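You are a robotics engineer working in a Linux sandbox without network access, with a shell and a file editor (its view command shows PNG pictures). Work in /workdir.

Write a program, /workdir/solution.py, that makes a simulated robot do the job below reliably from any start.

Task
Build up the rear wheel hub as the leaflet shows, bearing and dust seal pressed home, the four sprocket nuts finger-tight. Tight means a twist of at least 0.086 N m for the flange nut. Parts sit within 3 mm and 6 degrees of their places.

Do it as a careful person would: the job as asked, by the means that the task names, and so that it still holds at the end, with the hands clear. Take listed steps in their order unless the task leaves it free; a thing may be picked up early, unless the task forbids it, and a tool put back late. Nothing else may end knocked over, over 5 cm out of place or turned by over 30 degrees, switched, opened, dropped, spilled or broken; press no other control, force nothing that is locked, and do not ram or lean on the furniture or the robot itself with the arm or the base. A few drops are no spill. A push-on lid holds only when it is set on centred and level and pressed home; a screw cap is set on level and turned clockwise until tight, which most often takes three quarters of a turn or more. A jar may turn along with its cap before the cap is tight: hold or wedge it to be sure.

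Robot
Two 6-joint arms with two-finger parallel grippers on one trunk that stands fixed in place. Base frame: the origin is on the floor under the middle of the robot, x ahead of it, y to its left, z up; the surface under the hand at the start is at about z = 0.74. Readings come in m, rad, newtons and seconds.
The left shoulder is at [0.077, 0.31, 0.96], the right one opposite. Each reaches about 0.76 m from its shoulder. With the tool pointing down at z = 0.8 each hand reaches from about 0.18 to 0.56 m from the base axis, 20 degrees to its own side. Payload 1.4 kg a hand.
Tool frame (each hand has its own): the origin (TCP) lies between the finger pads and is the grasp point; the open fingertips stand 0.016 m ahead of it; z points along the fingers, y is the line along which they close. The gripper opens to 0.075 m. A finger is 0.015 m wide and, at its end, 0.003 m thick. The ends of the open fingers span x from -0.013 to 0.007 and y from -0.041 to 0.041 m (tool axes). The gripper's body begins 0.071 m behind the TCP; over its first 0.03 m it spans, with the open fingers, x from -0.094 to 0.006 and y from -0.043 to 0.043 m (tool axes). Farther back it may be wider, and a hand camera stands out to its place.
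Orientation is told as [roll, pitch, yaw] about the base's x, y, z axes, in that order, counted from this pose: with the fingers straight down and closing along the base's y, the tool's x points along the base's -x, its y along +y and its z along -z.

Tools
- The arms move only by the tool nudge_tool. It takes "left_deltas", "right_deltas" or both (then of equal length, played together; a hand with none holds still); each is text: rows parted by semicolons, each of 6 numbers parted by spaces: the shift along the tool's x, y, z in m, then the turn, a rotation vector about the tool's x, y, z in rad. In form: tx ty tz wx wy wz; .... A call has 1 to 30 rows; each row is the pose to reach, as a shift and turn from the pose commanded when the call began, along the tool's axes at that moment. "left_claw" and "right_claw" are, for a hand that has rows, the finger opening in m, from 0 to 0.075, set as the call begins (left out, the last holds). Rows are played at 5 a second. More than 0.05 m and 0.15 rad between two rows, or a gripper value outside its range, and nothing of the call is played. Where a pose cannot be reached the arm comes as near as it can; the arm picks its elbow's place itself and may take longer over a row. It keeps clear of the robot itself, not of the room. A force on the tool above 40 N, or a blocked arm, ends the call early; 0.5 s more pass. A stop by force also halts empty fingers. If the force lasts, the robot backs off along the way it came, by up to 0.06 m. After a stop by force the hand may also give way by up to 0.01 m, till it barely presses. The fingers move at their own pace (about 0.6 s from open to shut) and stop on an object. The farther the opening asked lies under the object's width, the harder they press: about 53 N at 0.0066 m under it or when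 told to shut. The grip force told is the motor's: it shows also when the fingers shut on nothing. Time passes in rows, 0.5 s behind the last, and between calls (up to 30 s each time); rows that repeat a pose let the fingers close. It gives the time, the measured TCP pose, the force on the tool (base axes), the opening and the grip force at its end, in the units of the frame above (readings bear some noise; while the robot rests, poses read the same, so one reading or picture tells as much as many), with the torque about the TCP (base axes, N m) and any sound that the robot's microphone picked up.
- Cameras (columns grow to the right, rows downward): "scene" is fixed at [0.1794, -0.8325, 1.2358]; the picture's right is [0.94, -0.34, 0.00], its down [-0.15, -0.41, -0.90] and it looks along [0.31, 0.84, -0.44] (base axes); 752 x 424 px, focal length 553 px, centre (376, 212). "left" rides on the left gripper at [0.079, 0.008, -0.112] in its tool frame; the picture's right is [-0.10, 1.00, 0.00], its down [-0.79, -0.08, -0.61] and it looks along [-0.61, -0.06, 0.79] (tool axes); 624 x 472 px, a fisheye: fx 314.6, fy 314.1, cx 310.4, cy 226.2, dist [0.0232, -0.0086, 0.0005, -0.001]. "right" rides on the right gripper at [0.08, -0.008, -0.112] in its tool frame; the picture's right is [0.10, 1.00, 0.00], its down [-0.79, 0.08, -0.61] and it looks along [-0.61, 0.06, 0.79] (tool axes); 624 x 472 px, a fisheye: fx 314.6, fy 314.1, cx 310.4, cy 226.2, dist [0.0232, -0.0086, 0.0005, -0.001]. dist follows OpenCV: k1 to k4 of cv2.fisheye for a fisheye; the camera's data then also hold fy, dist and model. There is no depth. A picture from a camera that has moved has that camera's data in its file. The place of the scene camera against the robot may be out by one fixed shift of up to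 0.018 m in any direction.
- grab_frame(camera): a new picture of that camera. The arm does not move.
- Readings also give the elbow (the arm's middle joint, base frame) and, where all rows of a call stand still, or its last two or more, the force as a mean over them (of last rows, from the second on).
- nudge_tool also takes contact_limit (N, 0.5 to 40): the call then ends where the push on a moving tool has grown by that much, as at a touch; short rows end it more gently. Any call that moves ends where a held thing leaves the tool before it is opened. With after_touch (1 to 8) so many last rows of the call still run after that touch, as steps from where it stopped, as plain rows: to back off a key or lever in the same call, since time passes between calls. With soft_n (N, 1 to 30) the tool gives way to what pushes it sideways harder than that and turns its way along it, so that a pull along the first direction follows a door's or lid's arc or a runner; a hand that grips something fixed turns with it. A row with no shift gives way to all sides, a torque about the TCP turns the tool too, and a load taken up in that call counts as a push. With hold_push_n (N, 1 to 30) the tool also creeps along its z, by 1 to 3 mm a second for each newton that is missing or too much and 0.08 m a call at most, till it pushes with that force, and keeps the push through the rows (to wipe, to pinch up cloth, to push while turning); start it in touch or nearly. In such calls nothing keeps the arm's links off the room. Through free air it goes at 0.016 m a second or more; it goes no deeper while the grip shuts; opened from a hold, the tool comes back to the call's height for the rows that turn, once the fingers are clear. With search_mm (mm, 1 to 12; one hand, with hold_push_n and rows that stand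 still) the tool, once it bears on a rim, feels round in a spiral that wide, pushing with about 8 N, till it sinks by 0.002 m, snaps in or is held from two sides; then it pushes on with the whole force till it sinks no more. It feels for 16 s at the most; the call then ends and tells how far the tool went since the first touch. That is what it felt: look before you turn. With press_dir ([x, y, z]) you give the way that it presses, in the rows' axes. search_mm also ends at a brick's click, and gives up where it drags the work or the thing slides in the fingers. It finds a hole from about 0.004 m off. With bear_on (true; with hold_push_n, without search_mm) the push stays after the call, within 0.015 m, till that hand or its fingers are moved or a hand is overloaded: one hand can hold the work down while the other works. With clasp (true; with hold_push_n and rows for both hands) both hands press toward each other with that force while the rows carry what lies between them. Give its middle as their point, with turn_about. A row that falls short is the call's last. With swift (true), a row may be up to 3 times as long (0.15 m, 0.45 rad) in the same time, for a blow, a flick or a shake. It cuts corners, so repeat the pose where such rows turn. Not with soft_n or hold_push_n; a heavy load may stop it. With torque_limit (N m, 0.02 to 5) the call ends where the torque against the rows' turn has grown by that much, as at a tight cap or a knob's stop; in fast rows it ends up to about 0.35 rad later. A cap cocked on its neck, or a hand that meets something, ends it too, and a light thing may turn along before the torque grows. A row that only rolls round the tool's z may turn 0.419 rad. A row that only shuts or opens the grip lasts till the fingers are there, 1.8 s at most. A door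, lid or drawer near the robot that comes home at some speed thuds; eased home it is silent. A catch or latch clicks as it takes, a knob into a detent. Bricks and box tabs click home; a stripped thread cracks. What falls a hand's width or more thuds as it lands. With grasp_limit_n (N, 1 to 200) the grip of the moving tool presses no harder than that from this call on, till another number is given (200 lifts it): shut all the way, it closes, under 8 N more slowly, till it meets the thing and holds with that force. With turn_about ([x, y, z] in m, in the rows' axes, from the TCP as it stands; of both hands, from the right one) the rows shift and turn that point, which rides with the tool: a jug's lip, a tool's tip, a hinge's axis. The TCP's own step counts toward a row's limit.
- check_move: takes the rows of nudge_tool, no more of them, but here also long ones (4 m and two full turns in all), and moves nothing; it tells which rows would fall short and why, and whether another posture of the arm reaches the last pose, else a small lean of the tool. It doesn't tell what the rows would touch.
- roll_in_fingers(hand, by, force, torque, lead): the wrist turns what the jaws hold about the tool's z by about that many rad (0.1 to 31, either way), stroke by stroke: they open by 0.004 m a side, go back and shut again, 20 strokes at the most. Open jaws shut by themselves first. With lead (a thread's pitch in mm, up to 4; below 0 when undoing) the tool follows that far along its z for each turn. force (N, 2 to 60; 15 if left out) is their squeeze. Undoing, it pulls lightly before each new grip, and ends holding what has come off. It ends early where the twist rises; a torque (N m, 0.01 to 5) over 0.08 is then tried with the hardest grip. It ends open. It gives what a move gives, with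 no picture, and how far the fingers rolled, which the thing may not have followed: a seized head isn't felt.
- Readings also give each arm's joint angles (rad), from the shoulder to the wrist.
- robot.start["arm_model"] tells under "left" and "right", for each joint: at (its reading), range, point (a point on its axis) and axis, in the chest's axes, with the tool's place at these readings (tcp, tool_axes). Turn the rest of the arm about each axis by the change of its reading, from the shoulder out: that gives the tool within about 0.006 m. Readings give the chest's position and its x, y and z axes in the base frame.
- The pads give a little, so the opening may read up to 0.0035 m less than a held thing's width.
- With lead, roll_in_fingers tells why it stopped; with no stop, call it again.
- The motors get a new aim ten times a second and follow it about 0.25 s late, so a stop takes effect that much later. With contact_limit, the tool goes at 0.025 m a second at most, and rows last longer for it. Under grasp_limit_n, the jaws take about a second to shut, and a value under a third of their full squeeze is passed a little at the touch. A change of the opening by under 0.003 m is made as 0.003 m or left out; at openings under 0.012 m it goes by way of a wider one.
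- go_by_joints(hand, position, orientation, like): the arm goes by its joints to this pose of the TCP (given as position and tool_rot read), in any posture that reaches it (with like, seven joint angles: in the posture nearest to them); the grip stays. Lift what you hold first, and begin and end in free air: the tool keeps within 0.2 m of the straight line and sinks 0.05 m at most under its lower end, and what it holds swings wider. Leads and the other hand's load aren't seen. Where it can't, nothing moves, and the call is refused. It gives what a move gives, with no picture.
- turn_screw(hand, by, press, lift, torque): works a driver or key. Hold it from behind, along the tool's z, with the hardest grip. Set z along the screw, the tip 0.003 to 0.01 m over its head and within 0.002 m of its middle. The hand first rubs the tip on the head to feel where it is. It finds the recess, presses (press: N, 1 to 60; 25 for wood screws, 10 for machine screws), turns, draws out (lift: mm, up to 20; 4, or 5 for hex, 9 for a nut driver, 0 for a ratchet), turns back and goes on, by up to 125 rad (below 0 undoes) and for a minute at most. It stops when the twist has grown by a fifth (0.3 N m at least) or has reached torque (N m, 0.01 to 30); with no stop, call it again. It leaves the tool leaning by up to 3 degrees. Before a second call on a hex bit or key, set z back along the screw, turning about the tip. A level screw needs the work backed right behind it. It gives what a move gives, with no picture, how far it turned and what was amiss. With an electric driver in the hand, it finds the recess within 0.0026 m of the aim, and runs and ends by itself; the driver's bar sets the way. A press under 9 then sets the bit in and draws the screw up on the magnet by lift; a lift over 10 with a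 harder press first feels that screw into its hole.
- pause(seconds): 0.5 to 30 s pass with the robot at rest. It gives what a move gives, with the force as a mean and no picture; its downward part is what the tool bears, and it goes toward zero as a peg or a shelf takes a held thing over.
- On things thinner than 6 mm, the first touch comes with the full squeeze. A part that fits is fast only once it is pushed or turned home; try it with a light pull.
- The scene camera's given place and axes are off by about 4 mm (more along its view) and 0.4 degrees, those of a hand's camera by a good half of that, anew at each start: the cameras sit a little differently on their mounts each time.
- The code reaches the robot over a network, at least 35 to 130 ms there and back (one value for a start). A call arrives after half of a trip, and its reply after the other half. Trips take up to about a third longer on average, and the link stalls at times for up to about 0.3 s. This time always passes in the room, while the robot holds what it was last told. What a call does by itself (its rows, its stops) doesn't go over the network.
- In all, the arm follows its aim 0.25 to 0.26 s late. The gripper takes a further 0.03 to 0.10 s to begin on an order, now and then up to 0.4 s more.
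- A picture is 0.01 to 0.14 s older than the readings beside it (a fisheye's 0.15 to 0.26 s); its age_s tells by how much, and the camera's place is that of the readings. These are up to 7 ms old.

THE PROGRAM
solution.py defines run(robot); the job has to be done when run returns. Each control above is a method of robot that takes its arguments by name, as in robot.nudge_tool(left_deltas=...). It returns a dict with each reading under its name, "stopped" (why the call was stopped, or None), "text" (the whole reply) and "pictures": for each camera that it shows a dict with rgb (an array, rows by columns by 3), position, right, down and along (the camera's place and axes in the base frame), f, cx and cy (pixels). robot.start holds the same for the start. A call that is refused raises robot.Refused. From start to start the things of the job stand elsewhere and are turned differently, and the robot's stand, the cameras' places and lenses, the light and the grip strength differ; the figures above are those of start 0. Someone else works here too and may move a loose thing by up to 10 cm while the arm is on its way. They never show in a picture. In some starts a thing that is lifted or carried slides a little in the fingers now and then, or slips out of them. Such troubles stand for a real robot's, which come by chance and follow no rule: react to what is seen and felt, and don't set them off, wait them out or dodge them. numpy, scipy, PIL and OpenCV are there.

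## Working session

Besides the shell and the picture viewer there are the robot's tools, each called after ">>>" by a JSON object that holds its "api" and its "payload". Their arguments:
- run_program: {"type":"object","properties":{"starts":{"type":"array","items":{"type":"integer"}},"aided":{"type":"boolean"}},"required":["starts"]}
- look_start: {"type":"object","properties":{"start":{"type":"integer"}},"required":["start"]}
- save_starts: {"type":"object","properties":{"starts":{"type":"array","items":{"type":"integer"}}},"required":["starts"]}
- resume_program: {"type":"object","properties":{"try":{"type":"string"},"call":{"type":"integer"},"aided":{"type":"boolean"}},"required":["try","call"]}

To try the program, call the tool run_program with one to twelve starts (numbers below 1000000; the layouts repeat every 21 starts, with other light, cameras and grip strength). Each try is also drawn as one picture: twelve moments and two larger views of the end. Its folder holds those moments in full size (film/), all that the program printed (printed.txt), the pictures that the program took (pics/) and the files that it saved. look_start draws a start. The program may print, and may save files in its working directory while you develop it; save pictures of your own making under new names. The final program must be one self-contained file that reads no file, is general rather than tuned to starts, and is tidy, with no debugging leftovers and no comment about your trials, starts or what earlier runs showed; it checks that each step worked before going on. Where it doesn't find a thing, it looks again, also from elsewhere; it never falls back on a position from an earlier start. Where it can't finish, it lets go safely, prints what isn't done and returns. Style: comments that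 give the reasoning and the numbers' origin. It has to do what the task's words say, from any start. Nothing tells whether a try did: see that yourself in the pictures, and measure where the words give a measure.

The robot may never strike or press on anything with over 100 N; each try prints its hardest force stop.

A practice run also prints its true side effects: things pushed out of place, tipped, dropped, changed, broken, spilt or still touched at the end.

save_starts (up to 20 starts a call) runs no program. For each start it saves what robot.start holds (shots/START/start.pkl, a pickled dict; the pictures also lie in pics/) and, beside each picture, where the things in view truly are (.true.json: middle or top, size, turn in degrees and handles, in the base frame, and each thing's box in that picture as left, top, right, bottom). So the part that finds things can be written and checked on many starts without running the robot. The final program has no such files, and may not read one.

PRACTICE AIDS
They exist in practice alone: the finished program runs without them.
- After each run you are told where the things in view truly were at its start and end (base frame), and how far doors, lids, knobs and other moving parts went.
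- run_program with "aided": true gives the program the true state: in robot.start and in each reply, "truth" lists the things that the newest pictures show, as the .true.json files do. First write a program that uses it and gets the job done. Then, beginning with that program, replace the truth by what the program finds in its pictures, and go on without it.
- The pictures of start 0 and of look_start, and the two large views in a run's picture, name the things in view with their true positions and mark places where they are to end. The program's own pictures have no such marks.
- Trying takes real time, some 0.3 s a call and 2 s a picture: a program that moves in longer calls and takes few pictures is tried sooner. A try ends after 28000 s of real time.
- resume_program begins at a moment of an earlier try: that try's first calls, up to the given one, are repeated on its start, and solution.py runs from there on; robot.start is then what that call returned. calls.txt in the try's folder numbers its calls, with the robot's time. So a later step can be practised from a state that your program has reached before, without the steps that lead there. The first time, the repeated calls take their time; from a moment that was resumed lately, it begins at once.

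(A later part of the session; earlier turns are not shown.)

```bash
cd /workdir; cat src/f_hand*
```

```text
# ---------------------------------------------------------------- a hand at work

GAP = 14 * MM                    # how much wider than a part the fingers stand when they go down over it
SHUT = 13 * MM                   # an opening at which the fingers hide little and don't yet count as a grip
RAKE = 0.06                      # how far a part is drawn that no grip reaches
# Points on the fingers (which move out by half the opening), and on rail, wrist and camera, in the tool's frame.
FINGER_POINTS = np.array([(x, side * thick, 16 - rise) for side in (-1, 1) for rise, thick in ((0, 3), (6, 4), (13, 5.5), (25, 7.5), (45, 15.5), (62, 22))
                          for x in np.linspace(6, -6.5 - 0.88 * rise, 3 + (rise > 20))]) * MM
BODY_POINTS = np.array([*itertools.product((6, -25, -60, -94), (-46, -15, 15, 46), (-68,)), *itertools.product((-94,), (-45, 0, 45), (-54, -100)),
                        *itertools.product((-79, -9), (-35, 35), (-170, -240)), *itertools.product((75, 97), (-16, 16), (-110, -132))]) * MM


class Setback(Exception):
    """A step didn't go as planned. It can be tried again."""


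class Hand(Arm):
    def __init__(self, robot, side, readings, bench):
        super().__init__(robot, side, readings)
        self.bench, self.berth = bench, tool_pose((0.25, 0.42 * np.sign(SHOULDERS[side][1]), 0.97), 0)
        self.part, self.grip, self.width = None, None, 0.0     # what it holds, its pose in the tool's frame, the opening
        # What the joints' friction leaves an arrival short by, where the last one was, and how many there were in a row.
        self.trim, self.arrival, self.arrivals = np.zeros(6), np.eye(4), 0

    # -- what can be reached, and how easily

    def range(self, places):
        return length(places[..., :2] - self.foot(self.errors)[:2, 3])

    def outline(self, opening):
        """Points on the hand, and on what it holds, in the tool's frame; also for a list of openings."""
        points = np.vstack([FINGER_POINTS, BODY_POINTS] + ([apply(self.grip, self.part.kind.hull)] if self.part else []))
        outward = np.zeros_like(points)
        outward[:len(FINGER_POINTS), 1] = np.sign(FINGER_POINTS[:, 1]) / 2
        return points + np.multiply.outer(opening, outward)

    def clearance(self, poses, opening, *but):
        points = apply(poses, self.outline(opening))
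        tips, body = (z.min(axis=-1) - TABLE for z in np.split(points[..., 2], np.cumsum([len(FINGER_POINTS), len(BODY_POINTS)]), -1)[:2])
        # The fingertips may come right down to the bench.
        return np.minimum(self.bench.clearance(points, *but), np.where(tips > -MM, body, tips))

    def effort(self, poses, opening, lift, *but):
        """A cost for each of the tool's poses, in radians of lean; infinite if it, or `lift` above it, can't be had."""
        slack = np.minimum(self.slack(poses), self.slack(shift(z=lift) @ poses))
        room = np.zeros(slack.shape)
        room[slack > 0] = self.clearance(poses[slack > 0], np.broadcast_to(opening, slack.shape)[slack > 0], *but)
        cost = abs(self.solve(poses)[..., 4:]) @ (0.15, 0.05) + 1.5 * np.maximum(0.2 - slack, 0) + 40 * np.maximum(12 * MM - room, 0)
        return np.where(room > 2 * MM, cost, np.inf)

    def within_reach(self, pose):
        """The pose, drawn back toward the shoulder as far as need be."""
        out = (pose[:3, 3] - SHOULDERS[self.side]) * [1, 1, 0]
        poses = np.array([shift(*-out / length(out) * back) @ pose for back in np.arange(0, 0.1, 2 * MM)])
        return poses[np.minimum(self.slack(poses), 0).argmax()]

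    def vantages(self, point, distances, swings, rolls=(0,)):
        """The free poses from which the camera sees a point above the fingers, the least contorted first."""
        ahead, poses, costs = heading(point - SHOULDERS[self.side]), [], []
        for distance, swing, roll, lean in itertools.product(distances, swings, rolls, np.arange(-0.1, 0.9, 0.1)):
            axes = tool_pose((0, 0, 0), ahead + swing, lean) @ turn(z=roll)
            poses.append(shift(*point - apply(axes, self.given_mount[:3, 3] + distance * np.array([-0.35, 0, 0.94]))) @ axes)
            costs.append(abs(lean) + 0.4 * abs(swing))
        poses = np.array(poses)[np.argsort(costs)]
        high = poses[:, 2, 3] > self.bench.skyline() + 0.05
        return poses[high & (self.slack(poses) > 0.05) & (self.clearance(poses, 0.075) > 0.03)]

    # -- moving

    def give(self, joints, force, point=(0, 0, 0)):
        """How far past their place the soft joints have to be aimed to exert this force at a point of the tool."""
        lever = forward(joints)[:3, :3] @ point
        return jacobian(joints).T @ np.r_[force, np.cross(lever, force)] / STIFFNESS

    def aim_for(self, pose):
        joints = self.solve(moved(pose, self.trim))
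        return joints + (self.give(joints, self.part.kind.weight * UP, self.grip[:3, 3]) if self.part else 0)

    def move(self, path, claw=None, **options):
        stop = self.play(path, claw, **options)
        if self.part and abs(self.opening() - self.width) > 5 * MM:
            raise Setback(f"the {self.part.kind.name} slipped out of the fingers")
        if stop:
            raise Setback(stop)

    def through(self, aims, pace):
        path = []
        for aim in aims:
            path += self.rows_to(aim, pace, path[-1] if path else None)
        return path

    def climb(self, pose, height):
        """Poses that lead straight up from this one until hand and load are above `height`."""
        rise = height - apply(pose, self.outline(self.opening()))[:, 2].min()
        return [pose] + [self.within_reach(shift(z=z) @ pose) for z in np.linspace(0, rise, int(np.ceil(max(rise, 0) / 0.02)) + 1)[1:]]

    def rise(self, height=None):
        poses = self.climb(self.pose(), height or self.bench.skyline() + 0.02)[1:]
        if poses:
            self.move(self.through(map(self.aim_for, poses), 0.02))
        if self.adrift:
            self.anchor()

    def travel(self, pose, claw=None, rest=1):
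        """Goes up, across and down to a pose, high enough to clear everything on the way."""
        opening = max(self.opening(), claw or 0)
        for height in self.bench.skyline() + np.array([0.02, 0.04, 0.07, 0.11]):
            down = self.climb(pose, height)[::-1]
            across = self.rows_to(self.solve(down[0]), 0.015, self.solve(self.climb(self.pose(), height)[-1]))
            if self.clearance(self.true_pose(np.array(across)), opening).min() > 0.012:
                break
        else:
            raise Setback("no clear way for the hand")
        self.rise(height)
        path = self.through(map(self.aim_for, down[:1] + down), 0.025 if self.part else 0.035)
        self.move(path + path[-1:] * rest, claw)

    def arrive(self, pose):
        """Comes to a pose with every joint turning its usual way, so that friction stops it equally short each time."""
        joints, aim = self.solve(pose), self.aim_for(pose)
        axes, drop = turn(z=joints[0])[:3, :3], 12 * MM
        run = joints - self.solve(moved(pose, np.r_[axes @ (-drop * abs(pose[:2, 2] @ axes[:2, 0]), 0, drop), axes @ (2 * DEG, 0, 0)]))
        run[5] = run[5] if abs(run[5]) > 0.015 else 0.02
        self.move(self.rows_to(aim - run, 0.02) + [aim - run * left for left in (1, 0.65, 0.35, 0.15, 0, 0)])
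        LOG("arrive", self, pose)
        # Each arrival also has a chance error of about 1 mm, so the trim is a mean over those at one place.
        self.arrivals = self.arrivals + 1 if length(offset(self.arrival, pose)[:3]) < 0.06 else 1
        self.arrival, bound = pose, spread(6, 8, 1.5, 1.5)
        self.trim = np.clip(self.trim + offset(self.pose(), pose) / min(self.arrivals + 0.4, 3.5), -bound, bound)

    def creep(self, *poses, pace=3 * MM):
        """Moves slowly through these poses, and keeps whatever push the arm has."""
        lead = self.aim - self.joints()
        path = self.through([self.solve(pose) + lead for pose in poses], pace)
        self.move(path + path[-1:])

    def bear(self, newtons):
        """Pushes down with this force, beside the weight of what is held."""
        joints = self.joints()
        path = self.rows_to(joints + self.give(joints, -newtons * UP), 0.015)
        return self.play(path + path[-1:] * 2)

    def look_at(self, point, distances=(0.26, 0.3, 0.35, 0.42)):
        for distance in distances:
            poses = self.vantages(np.array(point), [distance], (0, -0.4, 0.4, -0.8, 0.8))
            if len(poses):
                self.travel(poses[0], None if self.part else SHUT, rest=4)
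                return self.look()
        raise Setback("no pose to look from")

    def parked(self):
        return length(self.pose()[:3, 3] - self.berth[:3, 3]) < 0.05

    def park(self):
        if not self.parked():
            self.travel(self.berth)

    # -- taking and letting go

    def sight(self, part, pixels):
        """Looks at a loose part. From close by, fingers and glare spoil the match, and a poorer one will do."""
        view = self.look()
        if self.bench.resight(view, part, pixels) < (DOUBTFUL if pixels > 10 else DOUBTFUL - 0.12):
            self.bench.lose(part)
            raise Setback(f"the {part.kind.name} isn't where it was")
        return view

    def take(self, part, grasp, width):
        """Grips a part, with the tool at `grasp` in its frame. Each look, from nearer, corrects the next move."""
        def above(lift):
            return shift(z=lift) @ part.pose @ grasp

        name, claw = part.kind.name, min(width + GAP, 0.075)
        depth = part.shape.height - apply(grasp, (0, 0, TIPS))[2]
        hover = self.within_reach(above(max(depth + 0.03, 0.05)))
        self.travel(hover, claw, rest=0)
        self.arrive(hover)
        self.bench.review(self.sight(part, 20), part)
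        if part.level == TABLE and np.isinf(self.effort(above(0)[None], claw, 0.02, part)[0]):
            raise Setback(f"the {name} has to be taken another way")
        self.arrive(self.within_reach(above(depth + 9 * MM)))
        self.sight(part, 8)
        for tolerance in np.array([1.2, 1.5, 2, 3]) * MM:
            self.arrive(above(0))
            miss = offset(self.sight(part, 4).tool, above(0))
            LOG("miss", miss)
            if length(miss[:2]) < 1.3 * tolerance and abs(miss[2]) < tolerance * (1 + (part.shape.height > 0.02) / 2):
                break
        else:
            raise Setback(f"the fingers don't get round the {name}")
        # The jolt of the jaws on a hard part can read as a force that stops the call.
        if self.play([self.aim] * 7, 0, grasp_limit_n=part.kind.squeeze):
            self.move([self.aim] * 5, 0)
        # The pads give by up to 3.5 mm, and rubber by more.
        if not -6.5 * MM < self.opening() - width < 3 * MM:
            self.bench.lose(part)
            raise Setback(f"the grip on the {name} is {self.opening() / MM:.1f} mm wide")
        view = self.look()
        fit = view.fit(part.kind.gripped, part.pose, spread(2, 0.7, 0.2 + 200 * part.kind.radius ** 2, 5), self.bench.around(part.pose, part), reach=5)
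        self.bench.parts.remove(part)
        self.part, self.grip, self.width = part, inverse(view.tool) @ fit.pose, self.opening()
        LOG("grip", self, view, fit, grasp)

    def let_go(self, pose):
        """Opens the fingers a little; the part is then taken to be at `pose`."""
        part, self.part = self.part, None
        part.pose = pose
        self.bench.parts.append(part)
        self.move([self.aim] * 4, max(self.width + 0.01, 0.015), grasp_limit_n=200)
        return part

    def carry_over(self, goal):
        """Carries the held part to above a goal, and looks."""
        pose = self.climb(goal @ inverse(self.grip), self.bench.skyline() + 0.012)[-1]
        self.travel(pose, rest=0)
        self.arrive(pose)
        return self.look()

    def see_held(self, view, *near):
        """Takes the part's pose in the fingers from a view: it may have slid."""
        kind, guess = self.part.kind, view.tool @ self.grip
        # One picture tells little of a small part's range and tilt, so these are let be unless the part has clearly shifted.
        doubt = spread(0.3, 0.3, 0.2 + 300 * kind.radius ** 2, 2)
        fit = view.fit(kind.gripped, guess, doubt, near, reach=4)
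        if fit.match < SURE + 0.05:
            shifted = view.fit(kind.gripped, view.slide(kind.gripped, guess, 16, near), doubt * [1, 1, 1, 3, 3, 2], near, reach=7)
            fit = shifted if shifted.match > fit.match + 0.12 else fit
        self.grip = inverse(view.tool) @ fit.pose
        LOG("held", self, view, fit, guess)
        return fit

    def set_down(self, goal):
        """Stands the held part on the bench."""
        self.see_held(self.carry_over(goal))
        self.arrive(shift(z=6 * MM) @ goal @ inverse(self.grip))
        self.creep(shift(z=-2 * MM) @ goal @ inverse(self.grip))
        self.bear(0.5)
        self.let_go(levelled(self.pose() @ self.grip, TABLE)).level = TABLE
        self.rise()

    def drag(self, goal):
        """Slides the held part along the bench."""
        start = self.pose() @ self.grip
        run = offset(start, goal) * [1, 1, 0, 0, 0, 1]
        self.creep(*[moved(start, run * share) @ inverse(self.grip) for share in np.linspace(0, 1, 12)[1:]], pace=8 * MM)
        self.creep(moved(start, run) @ inverse(self.grip))
        self.bear(0)
        part = self.let_go(self.pose() @ self.grip)
        self.rise()
        self.sight(part, 15)

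    def tip_out(self, goal):
        """Lets go of the held part just over the bench, to fall as it will, and draws the fingers back along themselves."""
        self.carry_over(goal)
        pose = goal @ inverse(self.grip)
        self.arrive(shift(z=8 * MM) @ pose)
        self.arrive(pose)
        self.bench.lose(self.let_go(goal))
        self.creep(self.within_reach(shift(z=5 * MM) @ self.pose() @ shift(z=-0.04)), pace=5 * MM)
        self.rise()

    def rake(self, part):
        """Draws a part from beyond any grip. Rolled on its side, the hand can lean further, and lay its shut fingers on the part's top."""
        ahead = heading(part.pose[:3, 3] - SHOULDERS[self.side])
        points = apply(inverse(upright(part.pose[:3, 3], ahead)) @ part.pose, part.shape.points)
        # Reaching over the far edge, the slanting fingers hook the part; short of it they have only friction.
        edge = points[abs(points[:, 1]) < 7 * MM, 0].max() + 4 * MM
        choices = list(itertools.product(np.arange(edge, -3 * MM, -2 * MM), np.arange(0.8, 1.2, 0.03), (-1, 1)))
        poses = np.array([upright((0, 0, 0), ahead) @ tool_pose((out, 0, part.shape.height), 0, lean) @ turn(z=side * np.pi / 2)
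                          @ shift(y=side * 3 * MM, z=-TIPS) for out, lean, side in choices])
        back = upright((0, 0, 0), ahead) @ shift(-RAKE) @ upright((0, 0, 0), -ahead)
        costs = sum(self.effort(way @ shift(*part.pose[:3, 3]) @ poses, 0.0, 0.02, part) for way in (np.eye(4), back))
        costs -= 150 * np.array(choices)[:, 0]
        track = np.linspace(part.pose[:2, 3], (back @ part.pose)[:2, 3], 8)
        if np.isinf(costs.min()) or self.bench.gaps(track, part).min() < part.kind.radius:
            return False

        def above(lift):
            return shift(*part.pose[:3, 3] + lift * UP) @ poses[costs.argmin()]

        self.travel(self.within_reach(above(0.03)), 0, rest=0)
        for lift in (0.02, 8 * MM, 5 * MM):
            self.arrive(self.within_reach(above(lift)))
            LOG("miss", offset(self.pose(), above(lift)))
            self.sight(part, 15)
        self.creep(shift(z=-8 * MM) @ self.pose())
        self.bear(3)
        start = self.pose()
        self.creep(*[shift(*back[:3, 3] * share) @ start for share in np.linspace(0, 1, 7)[1:]])
        part.pose = back @ part.pose
        self.bench.lose(part)
        self.rise()
        self.move([self.aim] * 2, SHUT)
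        return True
```

```bash
cd /workdir; cat src/d_arm*; cat dev/y4.py
```

```text
# ---------------------------------------------------------------- the arms

SHOULDERS = {"left": np.array([0.06, 0.3, 0.96]), "right": np.array([0.06, -0.3, 0.96])}
# From the arm's model: shoulder offset, upper arm, forearm (across, along), wrist, and the TCP
# along and beside the roll axis.
SHOULDER, UPPER, FORE, WRIST, REACH, ASIDE = 0.02, 0.264, (0.06, 0.245), 0.074, 0.1663, 0.044
FORE_LENGTH, FORE_ANGLE = np.hypot(*FORE), np.arctan2(*FORE)
# The elbow stays bent by 0.36 rad: nearer the stretch, the joints' friction reads as a force that stops the arm.
LIMITS = np.array([[-1.7, -0.6, FORE_ANGLE + 0.36, -1.5, -1.2, -2.0], [1.7, 1.9, 2.6, 1.5, 1.2, 2.0]])
STIFFNESS = np.array([80.0, 80.0, 80.0, 10.0, 10.0, 10.0])
# What may be amiss with an arm, as standard deviations: the zero of each joint, the sag of
# three joints, the place and the tilt of its foot, and the camera's seat (shift, turn).
ERROR_SIZES = np.r_[np.array([1.5, 1.5, 1.5, 4, 2, 4, 0.4, 0.4, 0.6]) * DEG, [12 * MM] * 3, [0.7 * DEG] * 2,
                    np.array([1.5, 1.5, 3.5]) * MM, [0.25 * DEG] * 3]


def forward(joints):
    """The TCP's pose, from the shoulder, for one set of joint angles or a stack of them."""
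    swing, upper, elbow, pitch, side, roll = np.moveaxis(joints, -1, 0)
    fore, wrist = upper + elbow - FORE_ANGLE, upper + elbow + pitch
    out = SHOULDER + UPPER * np.sin(upper) + FORE_LENGTH * np.sin(fore) + WRIST * np.sin(wrist)
    up = UPPER * np.cos(upper) + FORE_LENGTH * np.cos(fore) + WRIST * np.cos(wrist)
    axes = (Rotation.from_euler("ZYX", np.stack([swing, wrist, side], -1)) * Rotation.from_rotvec(roll[..., None] * UP)).as_matrix()
    pose = np.zeros(axes.shape[:-2] + (4, 4))
    pose[..., :3, :3], pose[..., 3, 3] = axes, 1
    pose[..., :3, 3] = np.stack([out * np.cos(swing), out * np.sin(swing), up], -1) + axes @ [ASIDE, 0, REACH]
    return pose


def backward(pose):
    """The joint angles, elbow up, for a pose from the shoulder; a stretched arm if it is too far."""
    x, z = pose[..., :3, 0], pose[..., :3, 2]
    wrist = pose[..., :3, 3] - ASIDE * x - REACH * z
    swing = heading(wrist)
    ahead = np.stack([np.cos(swing), np.sin(swing), 0 * swing], -1)
    slope = np.arctan2(dot(z, ahead), z[..., 2]) % (2 * np.pi)
    out, up = dot(wrist, ahead) - SHOULDER - WRIST * np.sin(slope), wrist[..., 2] - WRIST * np.cos(slope)
    bend = np.arccos(np.clip((out ** 2 + up ** 2 - UPPER ** 2 - FORE_LENGTH ** 2) / (2 * UPPER * FORE_LENGTH), -1, 1))
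    upper = np.arctan2(out, up) - np.arctan2(FORE_LENGTH * np.sin(bend), UPPER + FORE_LENGTH * np.cos(bend))
    level = np.cos(slope)[..., None] * ahead - np.sin(slope)[..., None] * UP
    side, roll = np.arcsin(dot(z, np.cross(ahead, UP))), np.arctan2(dot(np.cross(level, x), z), dot(level, x))
    return np.stack([swing, upper, bend + FORE_ANGLE, slope - upper - bend - FORE_ANGLE, side, roll], -1)


def joint_errors(joints, errors):
    """What the joints truly have over their readings: their zeros, and a sag with the links' weight."""
    upper, fore, wrist = np.moveaxis(np.sin(np.cumsum(joints[..., 1:4], -1) - [0, FORE_ANGLE, 0]), -1, 0)
    elbow, none = fore + 0.4 * wrist, 0 * wrist
    return errors[:6] + np.stack([none, errors[6] * (1.5 * upper + elbow), errors[7] * elbow, errors[8] * wrist, none, none], -1)


def jacobian(joints):
    return offset(forward(joints), forward(joints + 1e-5 * np.eye(6))).T / 1e-5


class Arm:
    """One arm with its camera. Poses are true ones; joint angles are as the motors read them."""

    def __init__(self, robot, side, readings):
        self.robot, self.side, self.readings = robot, side, readings
        self.errors = np.zeros(len(ERROR_SIZES))
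        self.given_mount = inverse(self.read_pose()) @ camera_pose(robot.start["pictures"][side])
        self.aim, self.adrift, self.snapped = self.joints(), True, False

    # -- what the arm reads, and where it truly is

    def read_pose(self):
        axes = Rotation.from_euler("xyz", self.readings[self.side + "_tool_rot"]).as_matrix() @ DOWNWARD
        return rigid(axes, self.readings[self.side + "_position"])

    def joints(self, read=None):
        return backward(shift(*-SHOULDERS[self.side]) @ (self.read_pose() if read is None else read))

    def opening(self):
        return self.readings[self.side + "_grip_width"]

    def foot(self, errors):
        return shift(*SHOULDERS[self.side] + errors[9:12]) @ turn(*errors[12:14])

    def mount(self, errors=None):
        errors = self.errors if errors is None else errors
        return self.given_mount @ shift(*errors[14:17]) @ turn(*errors[17:20])

    def true_pose(self, joints, errors=None):
        errors = self.errors if errors is None else errors
        return self.foot(errors) @ forward(joints + joint_errors(joints, errors))

    def pose(self):
        return self.true_pose(self.joints())

    def solve(self, pose):
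        true = backward(inverse(self.foot(self.errors)) @ pose)
        return true - joint_errors(true - self.errors[:6], self.errors)

    def slack(self, pose):
        """How many radians the tightest joint has to spare at this pose; below 0 it is out of reach."""
        joints = self.solve(pose)
        # The elbow has to stay bent both as it is read and as it truly is.
        least = LIMITS[0] + [0, 0, max(-self.errors[2], 0), 0, 0, 0]
        return np.minimum(joints - least, LIMITS[1] - joints).min(axis=-1)

    # -- moving

    def play(self, path, claw=None, **options):
        """Commands a list of joint angles, one a row. Returns why the call stopped early, if it did."""
        for first in range(0, len(path), 30):
            rows = np.array(path[first:first + 30])
            steps = offset(np.eye(4), inverse(forward(self.aim)) @ forward(rows))
            options[self.side + "_deltas"] = "; ".join(" ".join(f"{value:.5f}" for value in step) for step in steps)
            if claw is not None:
                options[self.side + "_claw"] = float(np.clip(claw, 0, 0.075))
            reply = self.robot.nudge_tool(**options)
            self.readings.update(reply)
            # A push fit snaps as it takes and pops as it lets go.
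            for sound in re.findall(r"\b(snap|pop)\b", reply["text"]):
                self.snapped = sound == "snap"
            self.adrift |= bool(reply["stopped"]) or "out of reach" in reply["text"]
            self.aim = self.joints() if "the measured one" in reply["text"] else rows[-1]
            if reply["stopped"]:
                return reply["stopped"]
        return None

    def anchor(self):
        """Rows count from the commanded pose, which is unsure after a stop. In free air, this sets it anew."""
        pose, joints = shift(*SHOULDERS[self.side]) @ forward(self.aim), self.readings[self.side + "_joint angles"]
        angles = Rotation.from_matrix(pose[:3, :3] @ DOWNWARD).as_euler("xyz")
        self.readings.update(self.robot.go_by_joints(hand=self.side, position=pose[:3, 3].tolist(), orientation=angles.tolist(), like=list(joints)))
        self.adrift = False

    def rows_to(self, joints, pace=35 * MM, start=None):
        """Even steps of the joints, short enough for the limits of a row (0.05 m, 0.15 rad)."""
        start = self.aim if start is None else start
        for count in itertools.count(1):
            path = np.linspace(start, joints, count + 1)
            poses = forward(path)
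            steps = offset(poses[:-1], poses[1:])
            if length(steps[:, :3]).max() <= pace and length(steps[:, 3:]).max() <= 0.14:
                return list(path[1:])

    def look(self):
        picture = self.robot.grab_frame(camera=self.side)["pictures"][self.side]
        return View(picture, self, self.joints(camera_pose(picture) @ inverse(self.given_mount)), self.opening())


class Calibration:
    """Finds both arms' errors from pictures of their own fingers and of parts that stand on the bench."""

    def __init__(self, arms):
        self.arms, self.sightings, self.finger_sightings, self.landmarks = arms, [], [], {}

    @staticmethod
    def whitener(fit, floor):
        """Scales a pose's residual to unit variance; `floor` is what the model itself leaves unexplained."""
        return np.linalg.inv(np.linalg.cholesky(np.linalg.inv(fit.weight + np.diag(1 / spread(300, 300, 90, 90) ** 2)) + np.diag(floor ** 2)))

    def add(self, view, fit, part):
        self.landmarks.setdefault(part, np.r_[fit.pose[:2, 3], yaw_of(fit.pose)])
        self.sightings.append((view.arm, view.joints, view.to_camera @ fit.pose, self.whitener(fit, spread(0.7, 0.7, 0.15, 0.15)), part))

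    def add_fingers(self, view):
        shape = fingers(view.opening)
        fit = view.fit(shape, view.slide(shape, view.tool, 12, past_hand=False), spread(4, 4, 0.3, 0.3), reach=5, past_hand=False)
        if fit.match > 0.6:
            self.finger_sightings.append((view.arm, view.tool, view.to_camera @ fit.pose, self.whitener(fit, spread(0.1, 0.1, 0.05, 0.05))))

    def residuals(self, values):
        count = len(ERROR_SIZES)
        poses = {part: upright((x, y, TABLE), yaw) for part, (x, y, yaw) in zip(self.landmarks, values[len(self.arms) * count:].reshape(-1, 3))}
        blocks = []
        for index, arm in enumerate(self.arms):
            errors = values[index * count:(index + 1) * count]
            mount = arm.mount(errors)
            blocks += [white @ offset(tool, tool @ mount @ seen) for who, tool, seen, white in self.finger_sightings if who is arm]
            own = [sighting[1:] for sighting in self.sightings if sighting[0] is arm]
            if own:
                joints, seen, white, parts = zip(*own)
                miss = offset(np.array([poses[part] for part in parts]), arm.true_pose(np.array(joints), errors) @ mount @ np.array(seen))
                miss[:, 5] = wrapped(miss[:, 5], np.pi / 2)
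                blocks += list(np.einsum("nij,nj->ni", white, miss))
        return np.array(blocks)

    def solve(self):
        values = np.concatenate([arm.errors for arm in self.arms] + list(self.landmarks.values()))
        prior = np.r_[np.tile(1 / ERROR_SIZES ** 2, len(self.arms)), np.zeros(3 * len(self.landmarks))]
        for count in range(4):
            miss = self.residuals(values)
            slopes = np.stack([(self.residuals(values + step) - miss).ravel() for step in 1e-6 * np.eye(len(values))], 1) / 1e-6
            # Once the estimate is near, a sighting that disagrees with the rest counts for less.
            weights = np.repeat(1 / (1 + (miss ** 2).sum(axis=1) / 25 * (count > 0)), 6)
            values = values - np.linalg.solve(slopes.T @ (slopes * weights[:, None]) + np.diag(prior + 1),
                                              slopes.T @ (weights * miss.ravel()) + prior * values)
        for arm in self.arms:
            arm.errors, values = np.split(values, [len(ERROR_SIZES)])
        for part, (x, y, yaw) in zip(list(self.landmarks), values.reshape(-1, 3)):
            self.landmarks[part], part.pose = np.array([x, y, yaw]), upright((x, y, TABLE), yaw)
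        return (miss ** 2).sum(axis=1)

start=int(os.getcwd().split('start')[-1])
d,a={2:(2,0),3:(2,1.5),4:(2.5,3),5:(2.5,4.5),6:(3,.7),13:(1.5,2.2),12:(3.5,3.8),18:(3,5.3)}[start]
orig=Job.put_in; tries=[0]
def put_in(self,hand,place):
    if hand.part.kind is not SEALS or tries[0]: return orig(self,hand,place)
    tries[0]=1; W('FORCED',d,a); orig(self,hand,place@shift(d*MM*np.cos(a),d*MM*np.sin(a))); job.pending=(job.pending[0],place)
Job.put_in=put_in
left=[s for s in job.steps() if s[0] not in ('distance tube','bearing','damper 3','damper 4','nut 1','nut 2','nut 3','nut 4')]
try:
    while left and job.persevere(left[0][1]):
        print('Done:',left.pop(0)[0]); DEV['step']+=1
        r=job.hands[0].readings; r.pop('pictures',None); dump('ck%02d.pkl'%DEV['step'],dict(job=job,n=DEV['n'],step=DEV['step'])); W('CHECKPOINT',DEV['step'])
    job.persevere(job.withdraw)
except Exception: _print(traceback.format_exc()[-700:]); W(traceback.format_exc())
print('Not done: '+left[0][0] if left else 'ALL DONE','t=%.0f'%DEV['t'])
```

```bash
cd /workdir; grep -vE 'find|patch|miss|stroke|sight|circle' runs/040_start13/log.txt | cut -c1-230 | head -150
```

```text
#56 t108 cal [ 4.414  6.921  8.833 14.24 ] 77
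#56 t108 CHECKPOINT 1
#56 t108 site [ 0.465 -0.2  ] 9.05 [0.672 0.014]
#56 t108 ferry nut right lean 0.07 cost 0.26 [496.9 -85.6] -> [480.0 -400.0]
#72 t158 grip w12.5 m 0.78 off [-0.3 0.3 1.7 0.2 0.2 1.7]
#81 t174 ferry carrier right lean 0.07 cost 0.59 [522.4 -183.2] -> [480.0 -520.0]
#93 t189 grip w51.6 m 0.82 off [0.2 -0.1 1.3 -0.1 -0.0 0.3]
#102 t206 drag hub left lean 0.84 cost 0.92 [672.1 14.3] -> [460.1 -205.0]
#117 t228 grip w4.3 m 0.60 off [-3.0 1.9 -2.0 0.2 0.4 0.8]
#124 t246 drag hub right lean 0.00 cost 0.01 [456.1 -207.7] -> [470.3 -195.4]
#136 t268 grip w4.8 m 0.65 off [1.2 1.2 0.1 0.3 -0.0 0.7]
#142 t277 >> Done: drawing the hub near
#142 t277 CHECKPOINT 2
#143 t278 ferry damper left lean 0.70 cost 2.82 [543.5 179.4] -> [560.0 -60.0]
#154 t296 grip w31.2 m 0.77 off [0.5 -2.1 1.3 -0.1 0.4 -3.0]
#163 t312 fetch damper right lean 0.35 cost 0.46 [559.3 -61.2] -> [486.1 -230.3]
#177 t335 grip w31.2 m 0.72 off [0.3 0.1 1.1 0.8 0.3 -1.7]
#181 t341 gauge [0.3 -1.2 73.6 -0.5 0.9 -0.3] m 0.65 0.72 w31.2 TRUE-est [-0.2 -0.2 0.2] h23
#183 t344 gauge [-0.4 0.8 69.4 0.3 0.0 0.2] m 0.67 0.70 w31.2 TRUE-est [-1.6 -0.2 0.6] h23
#185 t346 gauge [0.1 -0.2 68.0 0.0 0.1 -0.1] m 0.65 0.70 w31.2 TRUE-est [-1.2 -0.1 1.0] h22
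#188 t350 gauge [-0.4 1.2 56.3 -3.3 0.6 -1.3] m 0.61 0.72 w31.2 TRUE-est [-1.1 -0.6 -1.2] h28
#198 t365 press 3 False [3.3 4.0 20.2 0.9 -1.1 -0.2]
#199 t366 press 6 False [3.2 2.5 19.3 0.6 -1.1 -0.3]
#201 t368 tips 20.89
#211 t380 press 4.5 False [5.5 2.7 19.6 0.9 -2.0 -0.3]
#212 t382 press 9 False [5.3 2.2 18.5 0.7 -1.9 -0.3]
#214 t383 tips 20.48
#224 t396 press 6 False [5.2 2.1 19.7 0.4 -2.7 -0.4]
#225 t397 press 12 False [5.2 1.5 18.0 -0.2 -2.4 -0.3]
#227 t399 tips 20.72
#237 t412 press 7.5 False [5.1 3.1 19.8 0.8 -2.1 -0.1]
#238 t413 press 15 False [5.1 1.3 18.1 0.2 -1.9 -0.2]
#240 t415 tips 21.34
#241 t416 >> Setback: the damper doesn't sit right, and has to come out again
#241 t416 fetch damper right lean 0.00 cost 0.06 [487.6 -232.3] -> [487.4 -232.1]
#247 t424 >> Setback: the damper isn't where it was
#259 t444 ferry damper left lean 0.84 cost 2.76 [699.1 182.6] -> [560.0 -80.0]
#269 t462 grip w31.2 m 0.73 off [0.5 2.7 1.3 -0.1 -0.3 1.5]
#278 t477 fetch damper right lean 0.35 cost 0.44 [558.9 -80.7] -> [433.9 -179.3]
#292 t501 grip w31.4 m 0.71 off [0.4 0.5 2.3 -1.1 0.3 3.4]
#296 t507 gauge [-2.2 0.6 72.9 -0.2 -0.4 -0.0] m 0.67 0.63 w31.2 TRUE-est [-1.1 -1.1 0.1] h24
#298 t510 gauge [1.2 -0.5 68.6 -0.3 -0.1 -0.5] m 0.64 0.63 w31.2 TRUE-est [-1.5 -1.1 0.4] h23
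#300 t512 gauge [1.3 1.3 66.9 -0.1 -0.6 0.5] m 0.67 0.61 w31.2 TRUE-est [-1.5 -1.1 0.0] h23
#302 t514 gauge [-0.0 -0.4 67.6 -0.1 0.0 -0.1] m 0.71 0.63 w31.2 TRUE-est [-1.3 -1.3 0.4] h23
#305 t518 gauge [0.1 -0.8 57.2 -2.2 -0.2 0.8] m 0.60 0.61 w31.2 TRUE-est [-0.3 -0.5 -2.2] h27
#307 t521 gauge [0.6 0.7 66.7 -0.9 -0.1 0.4] m 0.67 0.62 w31.2 TRUE-est [-0.2 -0.7 -0.8] h24
#309 t523 gauge [-0.8 -1.8 67.9 -0.6 0.2 -0.3] m 0.71 0.61 w31.2 TRUE-est [-0.8 -1.9 0.2] h23
#311 t525 gauge [0.1 0.7 67.9 0.2 0.1 -0.4] m 0.70 0.62 w31.2 TRUE-est [-0.4 -0.3 0.1] h23
#313 t528 gauge [0.3 -0.0 67.4 -0.1 -0.4 0.2] m 0.69 0.62 w31.2 TRUE-est [-0.8 -0.9 -0.4] h23
#316 t531 gauge [0.6 0.5 57.3 -1.6 0.4 0.4] m 0.60 0.61 w31.4 TRUE-est [0.0 -0.6 -2.4] h27
#318 t534 gauge [-1.5 0.9 65.7 -1.9 1.0 -0.9] m 0.67 0.61 w31.2 TRUE-est [0.1 -0.1 -1.7] h25
#320 t536 gauge [-0.2 -0.5 68.8 -0.6 0.5 0.3] m 0.69 0.58 w31.2 TRUE-est [-0.1 -0.1 -0.8] h22
#323 t540 gauge [-0.5 -0.7 59.0 -1.4 0.6 -0.0] m 0.67 0.57 w31.4 TRUE-est [-0.7 -0.2 -1.1] h23
#325 t542 gauge [-1.3 -1.5 67.9 -0.7 0.3 0.4] m 0.71 0.58 w31.4 TRUE-est [0.1 -0.2 -1.0] h23
#327 t545 gauge [0.8 -0.5 68.3 -0.1 -0.2 0.1] m 0.75 0.58 w31.4 TRUE-est [0.3 -0.0 -1.3] h23
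#329 t547 gauge [0.3 -0.4 66.0 -0.1 0.2 0.0] m 0.74 0.59 w31.4 TRUE-est [-0.0 0.3 -1.1] h23
#332 t551 gauge [0.9 -1.9 59.9 0.7 0.2 -0.3] m 0.71 0.59 w31.4 TRUE-est [-0.6 -0.2 -0.9] h24
#334 t553 gauge [-0.5 1.3 67.8 0.2 0.2 0.1] m 0.73 0.58 w31.4 TRUE-est [-0.4 0.1 -0.9] h24
#336 t555 gauge [0.2 -1.0 67.2 -0.2 -0.1 -0.3] m 0.75 0.57 w31.4 TRUE-est [-0.3 0.0 -0.2] h23
#338 t558 gauge [0.6 0.9 66.3 0.3 -1.0 -0.3] m 0.63 0.57 w31.4 TRUE-est [0.3 -0.8 -0.3] h23
#340 t560 gauge [-0.0 -0.1 68.4 -0.2 0.5 0.0] m 0.75 0.58 w31.4 TRUE-est [-0.8 0.1 -0.4] h23
#343 t564 gauge [0.2 -2.0 58.7 -1.6 0.5 0.1] m 0.72 0.59 w31.4 TRUE-est [-0.0 -0.6 -0.8] h23
#345 t566 gauge [-0.7 -0.3 68.3 -0.3 0.3 0.1] m 0.76 0.58 w31.4 TRUE-est [-0.8 -0.1 -1.4] h23
#347 t569 gauge [-0.7 0.1 67.0 0.0 0.1 -0.1] m 0.75 0.57 w31.4 TRUE-est [-0.4 0.1 -1.1] h23
#349 t571 gauge [-0.9 -0.0 67.0 -0.0 0.1 0.3] m 0.74 0.58 w31.4 TRUE-est [-0.6 0.1 -1.1] h23
#351 t573 gauge [-0.1 -0.2 68.1 -0.1 -0.1 0.2] m 0.76 0.58 w31.4 TRUE-est [-0.2 -0.6 -1.2] h23
#354 t577 gauge [0.3 -0.1 58.7 -1.9 -0.3 0.2] m 0.67 0.58 w31.4 TRUE-est [-0.1 -0.0 -1.7] h25
#354 t577 >> Setback: the damper doesn't go in
#368 t598 identify damper [565.0 -397.5] -> 0 [187. 141. -87. -45. -35. -14.] [0.84, 0.81, 0.27, 0.36, 0.37, 0.41] TRUE ('[1.0 9.5 0.0]', 0, 'h22')
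#368 t598 fetch damper right lean 0.14 cost 0.30 [562.5 -399.6] -> [434.3 -177.6]
#380 t619 grip w31.7 m 0.70 off [0.4 0.1 3.4 -1.1 -0.3 5.1]
#384 t627   held m 0.60 slid [-0.8 -1.0 -0.8 -3.5 2.4 -1.2]
#384 t627 gauge [-0.6 1.0 72.9 4.1 0.4 -1.0] m 0.60 0.59 w31.7 TRUE-est [-0.8 -1.2 -2.8] h29
#386 t629 gauge [-0.5 -1.5 68.8 0.3 -0.0 -0.4] m 0.60 0.59 w31.7 TRUE-est [-1.5 -1.7 0.2] h24
#388 t631 gauge [-0.6 1.1 67.8 0.1 -0.1 -0.5] m 0.65 0.60 w31.7 TRUE-est [-0.7 -1.7 0.1] h24
#390 t634 gauge [0.8 0.6 68.2 0.4 -0.3 0.3] m 0.62 0.57 w31.7 TRUE-est [-1.2 -1.2 -0.3] h25
#392 t636 gauge [-0.8 0.5 67.9 0.0 0.1 -0.5] m 0.65 0.59 w31.7 TRUE-est [-1.3 -1.2 0.0] h24
#394 t638 gauge [-0.4 -0.1 68.0 -0.1 0.0 0.4] m 0.67 0.59 w31.7 TRUE-est [-0.5 -0.9 -0.1] h24
#397 t642   held m 0.45 slid [-0.0 0.1 0.2 0.2 -1.3 0.5]
#397 t642 gauge [0.2 0.5 56.0 -1.2 1.2 -0.0] m 0.45 0.59 w31.7 TRUE-est [-0.5 -0.6 -3.1] h30
#402 t649   base m 0.67 [-1.2 -1.6 0.7 -0.4 -0.2 1.1]
#407 t657 press 3 False [-2.3 1.2 18.8 1.0 -0.2 0.4]
#408 t658 press 6 False [-2.0 0.4 17.8 0.8 -0.2 0.4]
#410 t660   base m 0.65 [-0.3 1.9 -0.1 -0.1 -0.1 1.8]
#410 t660 tips 18.66
#419 t670   said: stopped in row 7 (right hand): the force on the tool passed its limit at 40 N (the readings are from after the stop); the commanded pose is now the measured one
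#419 t670 >> Setback: stopped in row 7 (right hand): the force on the tool passed its limit at 40 N (the readings are from after the stop); the commanded pose is now the measured one
#424 t675   base m 0.77 [0.3 0.1 0.3 0.1 0.2 1.8]
#429 t682 press 3 False [0.9 -1.2 -0.6 -0.3 -0.3 -0.1]
#430 t683 press 6 False [1.2 -2.3 -1.0 -0.5 -0.3 -0.2]
#432 t684 tips 0.3345
#434 t686 >> Done: damper 1
#434 t686 CHECKPOINT 3
#435 t687 ferry damper left lean 0.70 cost 2.75 [482.8 263.0] -> [560.0 -60.0]
#446 t704 grip w30.7 m 0.37 off [-0.2 -5.3 0.1 -0.1 -0.3 -1.7]
#447 t707   said: stopped in row 5 (left hand): the held thing left the tool; the commanded pose is now the measured one
#447 t707 >> Setback: the damper slipped out of the fingers
#451 t713 identify damper [480.0 260.0] -> 0 [186. 136. -69. -53. -26. -29.] [0.84, 0.82, 0.3, 0.33, 0.41, 0.36] TRUE ('[-2.0 6.0 0.0]', 0, 'h22')
#451 t713 ferry damper left lean 0.70 cost 2.73 [483.2 260.0] -> [560.0 -60.0]
#462 t729 grip w31.2 m 0.71 off [0.4 -2.2 1.0 0.2 -0.1 -3.6]
#471 t745 fetch damper right lean 0.35 cost 0.47 [560.0 -60.3] -> [489.0 -226.6]
#475 t755   base m 0.43 [2.4 19.6 -4.9 2.0 0.1 8.9]
#487 t774 grip w31.4 m 0.77 off [0.3 -1.1 3.2 0.5 0.2 -3.2]
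#491 t781   base m 0.33 [-1.1 -7.2 1.4 -4.0 0.1 -1.6]
#491 t781 >> Setback: the hub isn't where it was
#505 t799 identify damper [580.0 -400.0] -> 0 [172. 123. -49. -61. -12. -34.] [0.81, 0.79, 0.34, 0.32, 0.45, 0.39] TRUE ('[6.0 13.0 0.0]', 0, 'h22')
#505 t799 fetch damper right lean 0.28 cost 0.35 [581.6 -400.3] -> [443.8 -218.5]
#507 t805   base m 0.71 [1.6 -9.0 5.5 -2.1 -0.4 -4.0]
#517 t818 grip w31.2 m 0.70 off [0.6 0.1 0.9 0.1 -0.9 -2.5]
#521 t825 gauge [-1.5 -0.1 74.2 0.4 -0.2 0.1] m 0.71 0.76 w31.2 TRUE-est [-0.7 0.5 0.7] h23
#523 t827 gauge [1.0 1.1 66.7 -0.2 0.1 -0.3] m 0.70 0.74 w31.2 TRUE-est [-0.3 0.2 1.2] h22
#525 t829 gauge [0.4 -1.2 66.6 -0.0 -0.1 0.0] m 0.72 0.76 w31.2 TRUE-est [-0.9 0.4 0.3] h23
#527 t832 gauge [0.7 -1.1 66.4 -0.3 0.0 -0.2] m 0.71 0.76 w31.2 TRUE-est [0.3 -0.2 0.4] h23
#529 t834 gauge [-0.1 -0.6 67.8 -0.1 0.1 0.2] m 0.74 0.77 w31.2 TRUE-est [-0.6 0.4 1.1] h22
#532 t838 gauge [0.2 0.3 50.1 -0.0 -0.5 -0.1] m 0.68 0.75 w31.2 TRUE-est [-0.1 0.1 0.8] h22
#542 t853 press 3 False [0.4 -1.9 -0.7 -0.1 -0.1 -0.1]
#543 t854 press 6 False [0.7 -1.9 -1.6 0.1 -0.1 0.0]
#545 t855 tips 0.3866
#547 t858 >> Done: damper 2
#547 t858 CHECKPOINT 4
#548 t858 fetch carrier right lean 0.07 cost 0.08 [480.9 -520.1] -> [464.1 -195.2]
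#562 t876 grip w51.6 m 0.53 off [-0.7 0.0 -0.1 -0.4 -1.0 0.2]
#566 t884   held m 0.50 slid [1.0 -0.3 0.7 0.0 -2.9 -0.7]
#566 t884 gauge [6.3 0.3 74.2 0.4 -3.4 -1.1] m 0.50 0.80 w51.6 TRUE-est [-1.9 -0.6 -3.3] h48
#568 t887 gauge [5.0 1.7 72.7 0.8 -1.3 0.2] m 0.55 0.81 w51.6 TRUE-est [-1.7 -0.9 -1.7] h45
#570 t889 gauge [3.9 2.2 71.9 0.4 -1.0 0.4] m 0.62 0.83 w51.6 TRUE-est [-0.8 -1.2 -1.8] h44
#572 t891 gauge [3.6 2.6 71.8 0.2 -0.8 0.1] m 0.67 0.82 w51.6 TRUE-est [-1.3 -0.6 -0.7] h43
#574 t894 gauge [3.2 2.4 71.9 0.4 -0.7 0.3] m 0.70 0.84 w51.6 TRUE-est [-0.5 -0.4 -0.9] h43
#576 t896 gauge [3.3 2.3 71.7 0.3 -0.7 0.3] m 0.73 0.84 w51.6 TRUE-est [-1.1 -0.2 -1.6] h43
#578 t898 gauge [3.4 2.2 71.5 0.3 -0.7 0.1] m 0.74 0.86 w51.6 TRUE-est [-1.1 -1.2 -1.5] h43
#580 t901 gauge [3.5 2.0 71.6 0.4 -0.6 0.3] m 0.75 0.85 w51.6 TRUE-est [-1.4 -1.0 -1.5] h43
#582 t903 gauge [3.6 1.8 71.2 0.3 -0.7 0.2] m 0.75 0.86 w51.6 TRUE-est [-0.4 -0.8 -1.2] h43
#582 t903 >> Setback: the carrier doesn't line up
#587 t911   held m 0.50 slid [0.6 0.5 -0.5 1.2 -1.4 1.6]
#596 t925 fetch carrier right lean 0.00 cost 0.21 [540.8 -502.8] -> [461.8 -195.1]
#611 t948 grip w51.6 m 0.56 off [-0.8 -0.5 0.3 -0.9 1.7 0.3]
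#615 t956   held m 0.48 slid [-0.3 -0.2 0.2 -0.5 0.2 -0.3]
#615 t956   base m 0.20 [22.1 -12.1 3.8 -2.9 -5.0 -1.3]
#615 t956 >> Setback: the hub isn't where it was
#629 t977 fetch carrier right lean 0.00 cost 0.06 [481.7 -523.3] -> [463.7 -194.6]
#631 t982   base m 0.29 [-69.0 67.7 0.3 18.6 9.4 38.8]
#631 t982 >> Setback: the hub isn't where it was
#631 t982 fetch carrier right lean 0.00 cost 0.06 [481.7 -523.3] -> [463.7 -194.6]
#633 t988   base m 0.29 [-67.6 69.2 2.1 16.1 15.3 0.7]
#633 t988 >> Setback: the hub isn't where it was
#633 t988 fetch carrier right lean 0.00 cost 0.06 [481.7 -523.3] -> [463.7 -194.6]
#635 t994   base m 0.31 [-71.7 68.6 0.4 19.9 11.1 39.4]
#635 t994 >> Setback: the hub isn't where it was
#635 t994 fetch carrier right lean 0.00 cost 0.06 [481.7 -523.3] -> [463.7 -194.6]
#637 t1000   base m 0.30 [-72.4 68.5 0.9 20.3 11.9 39.0]
```

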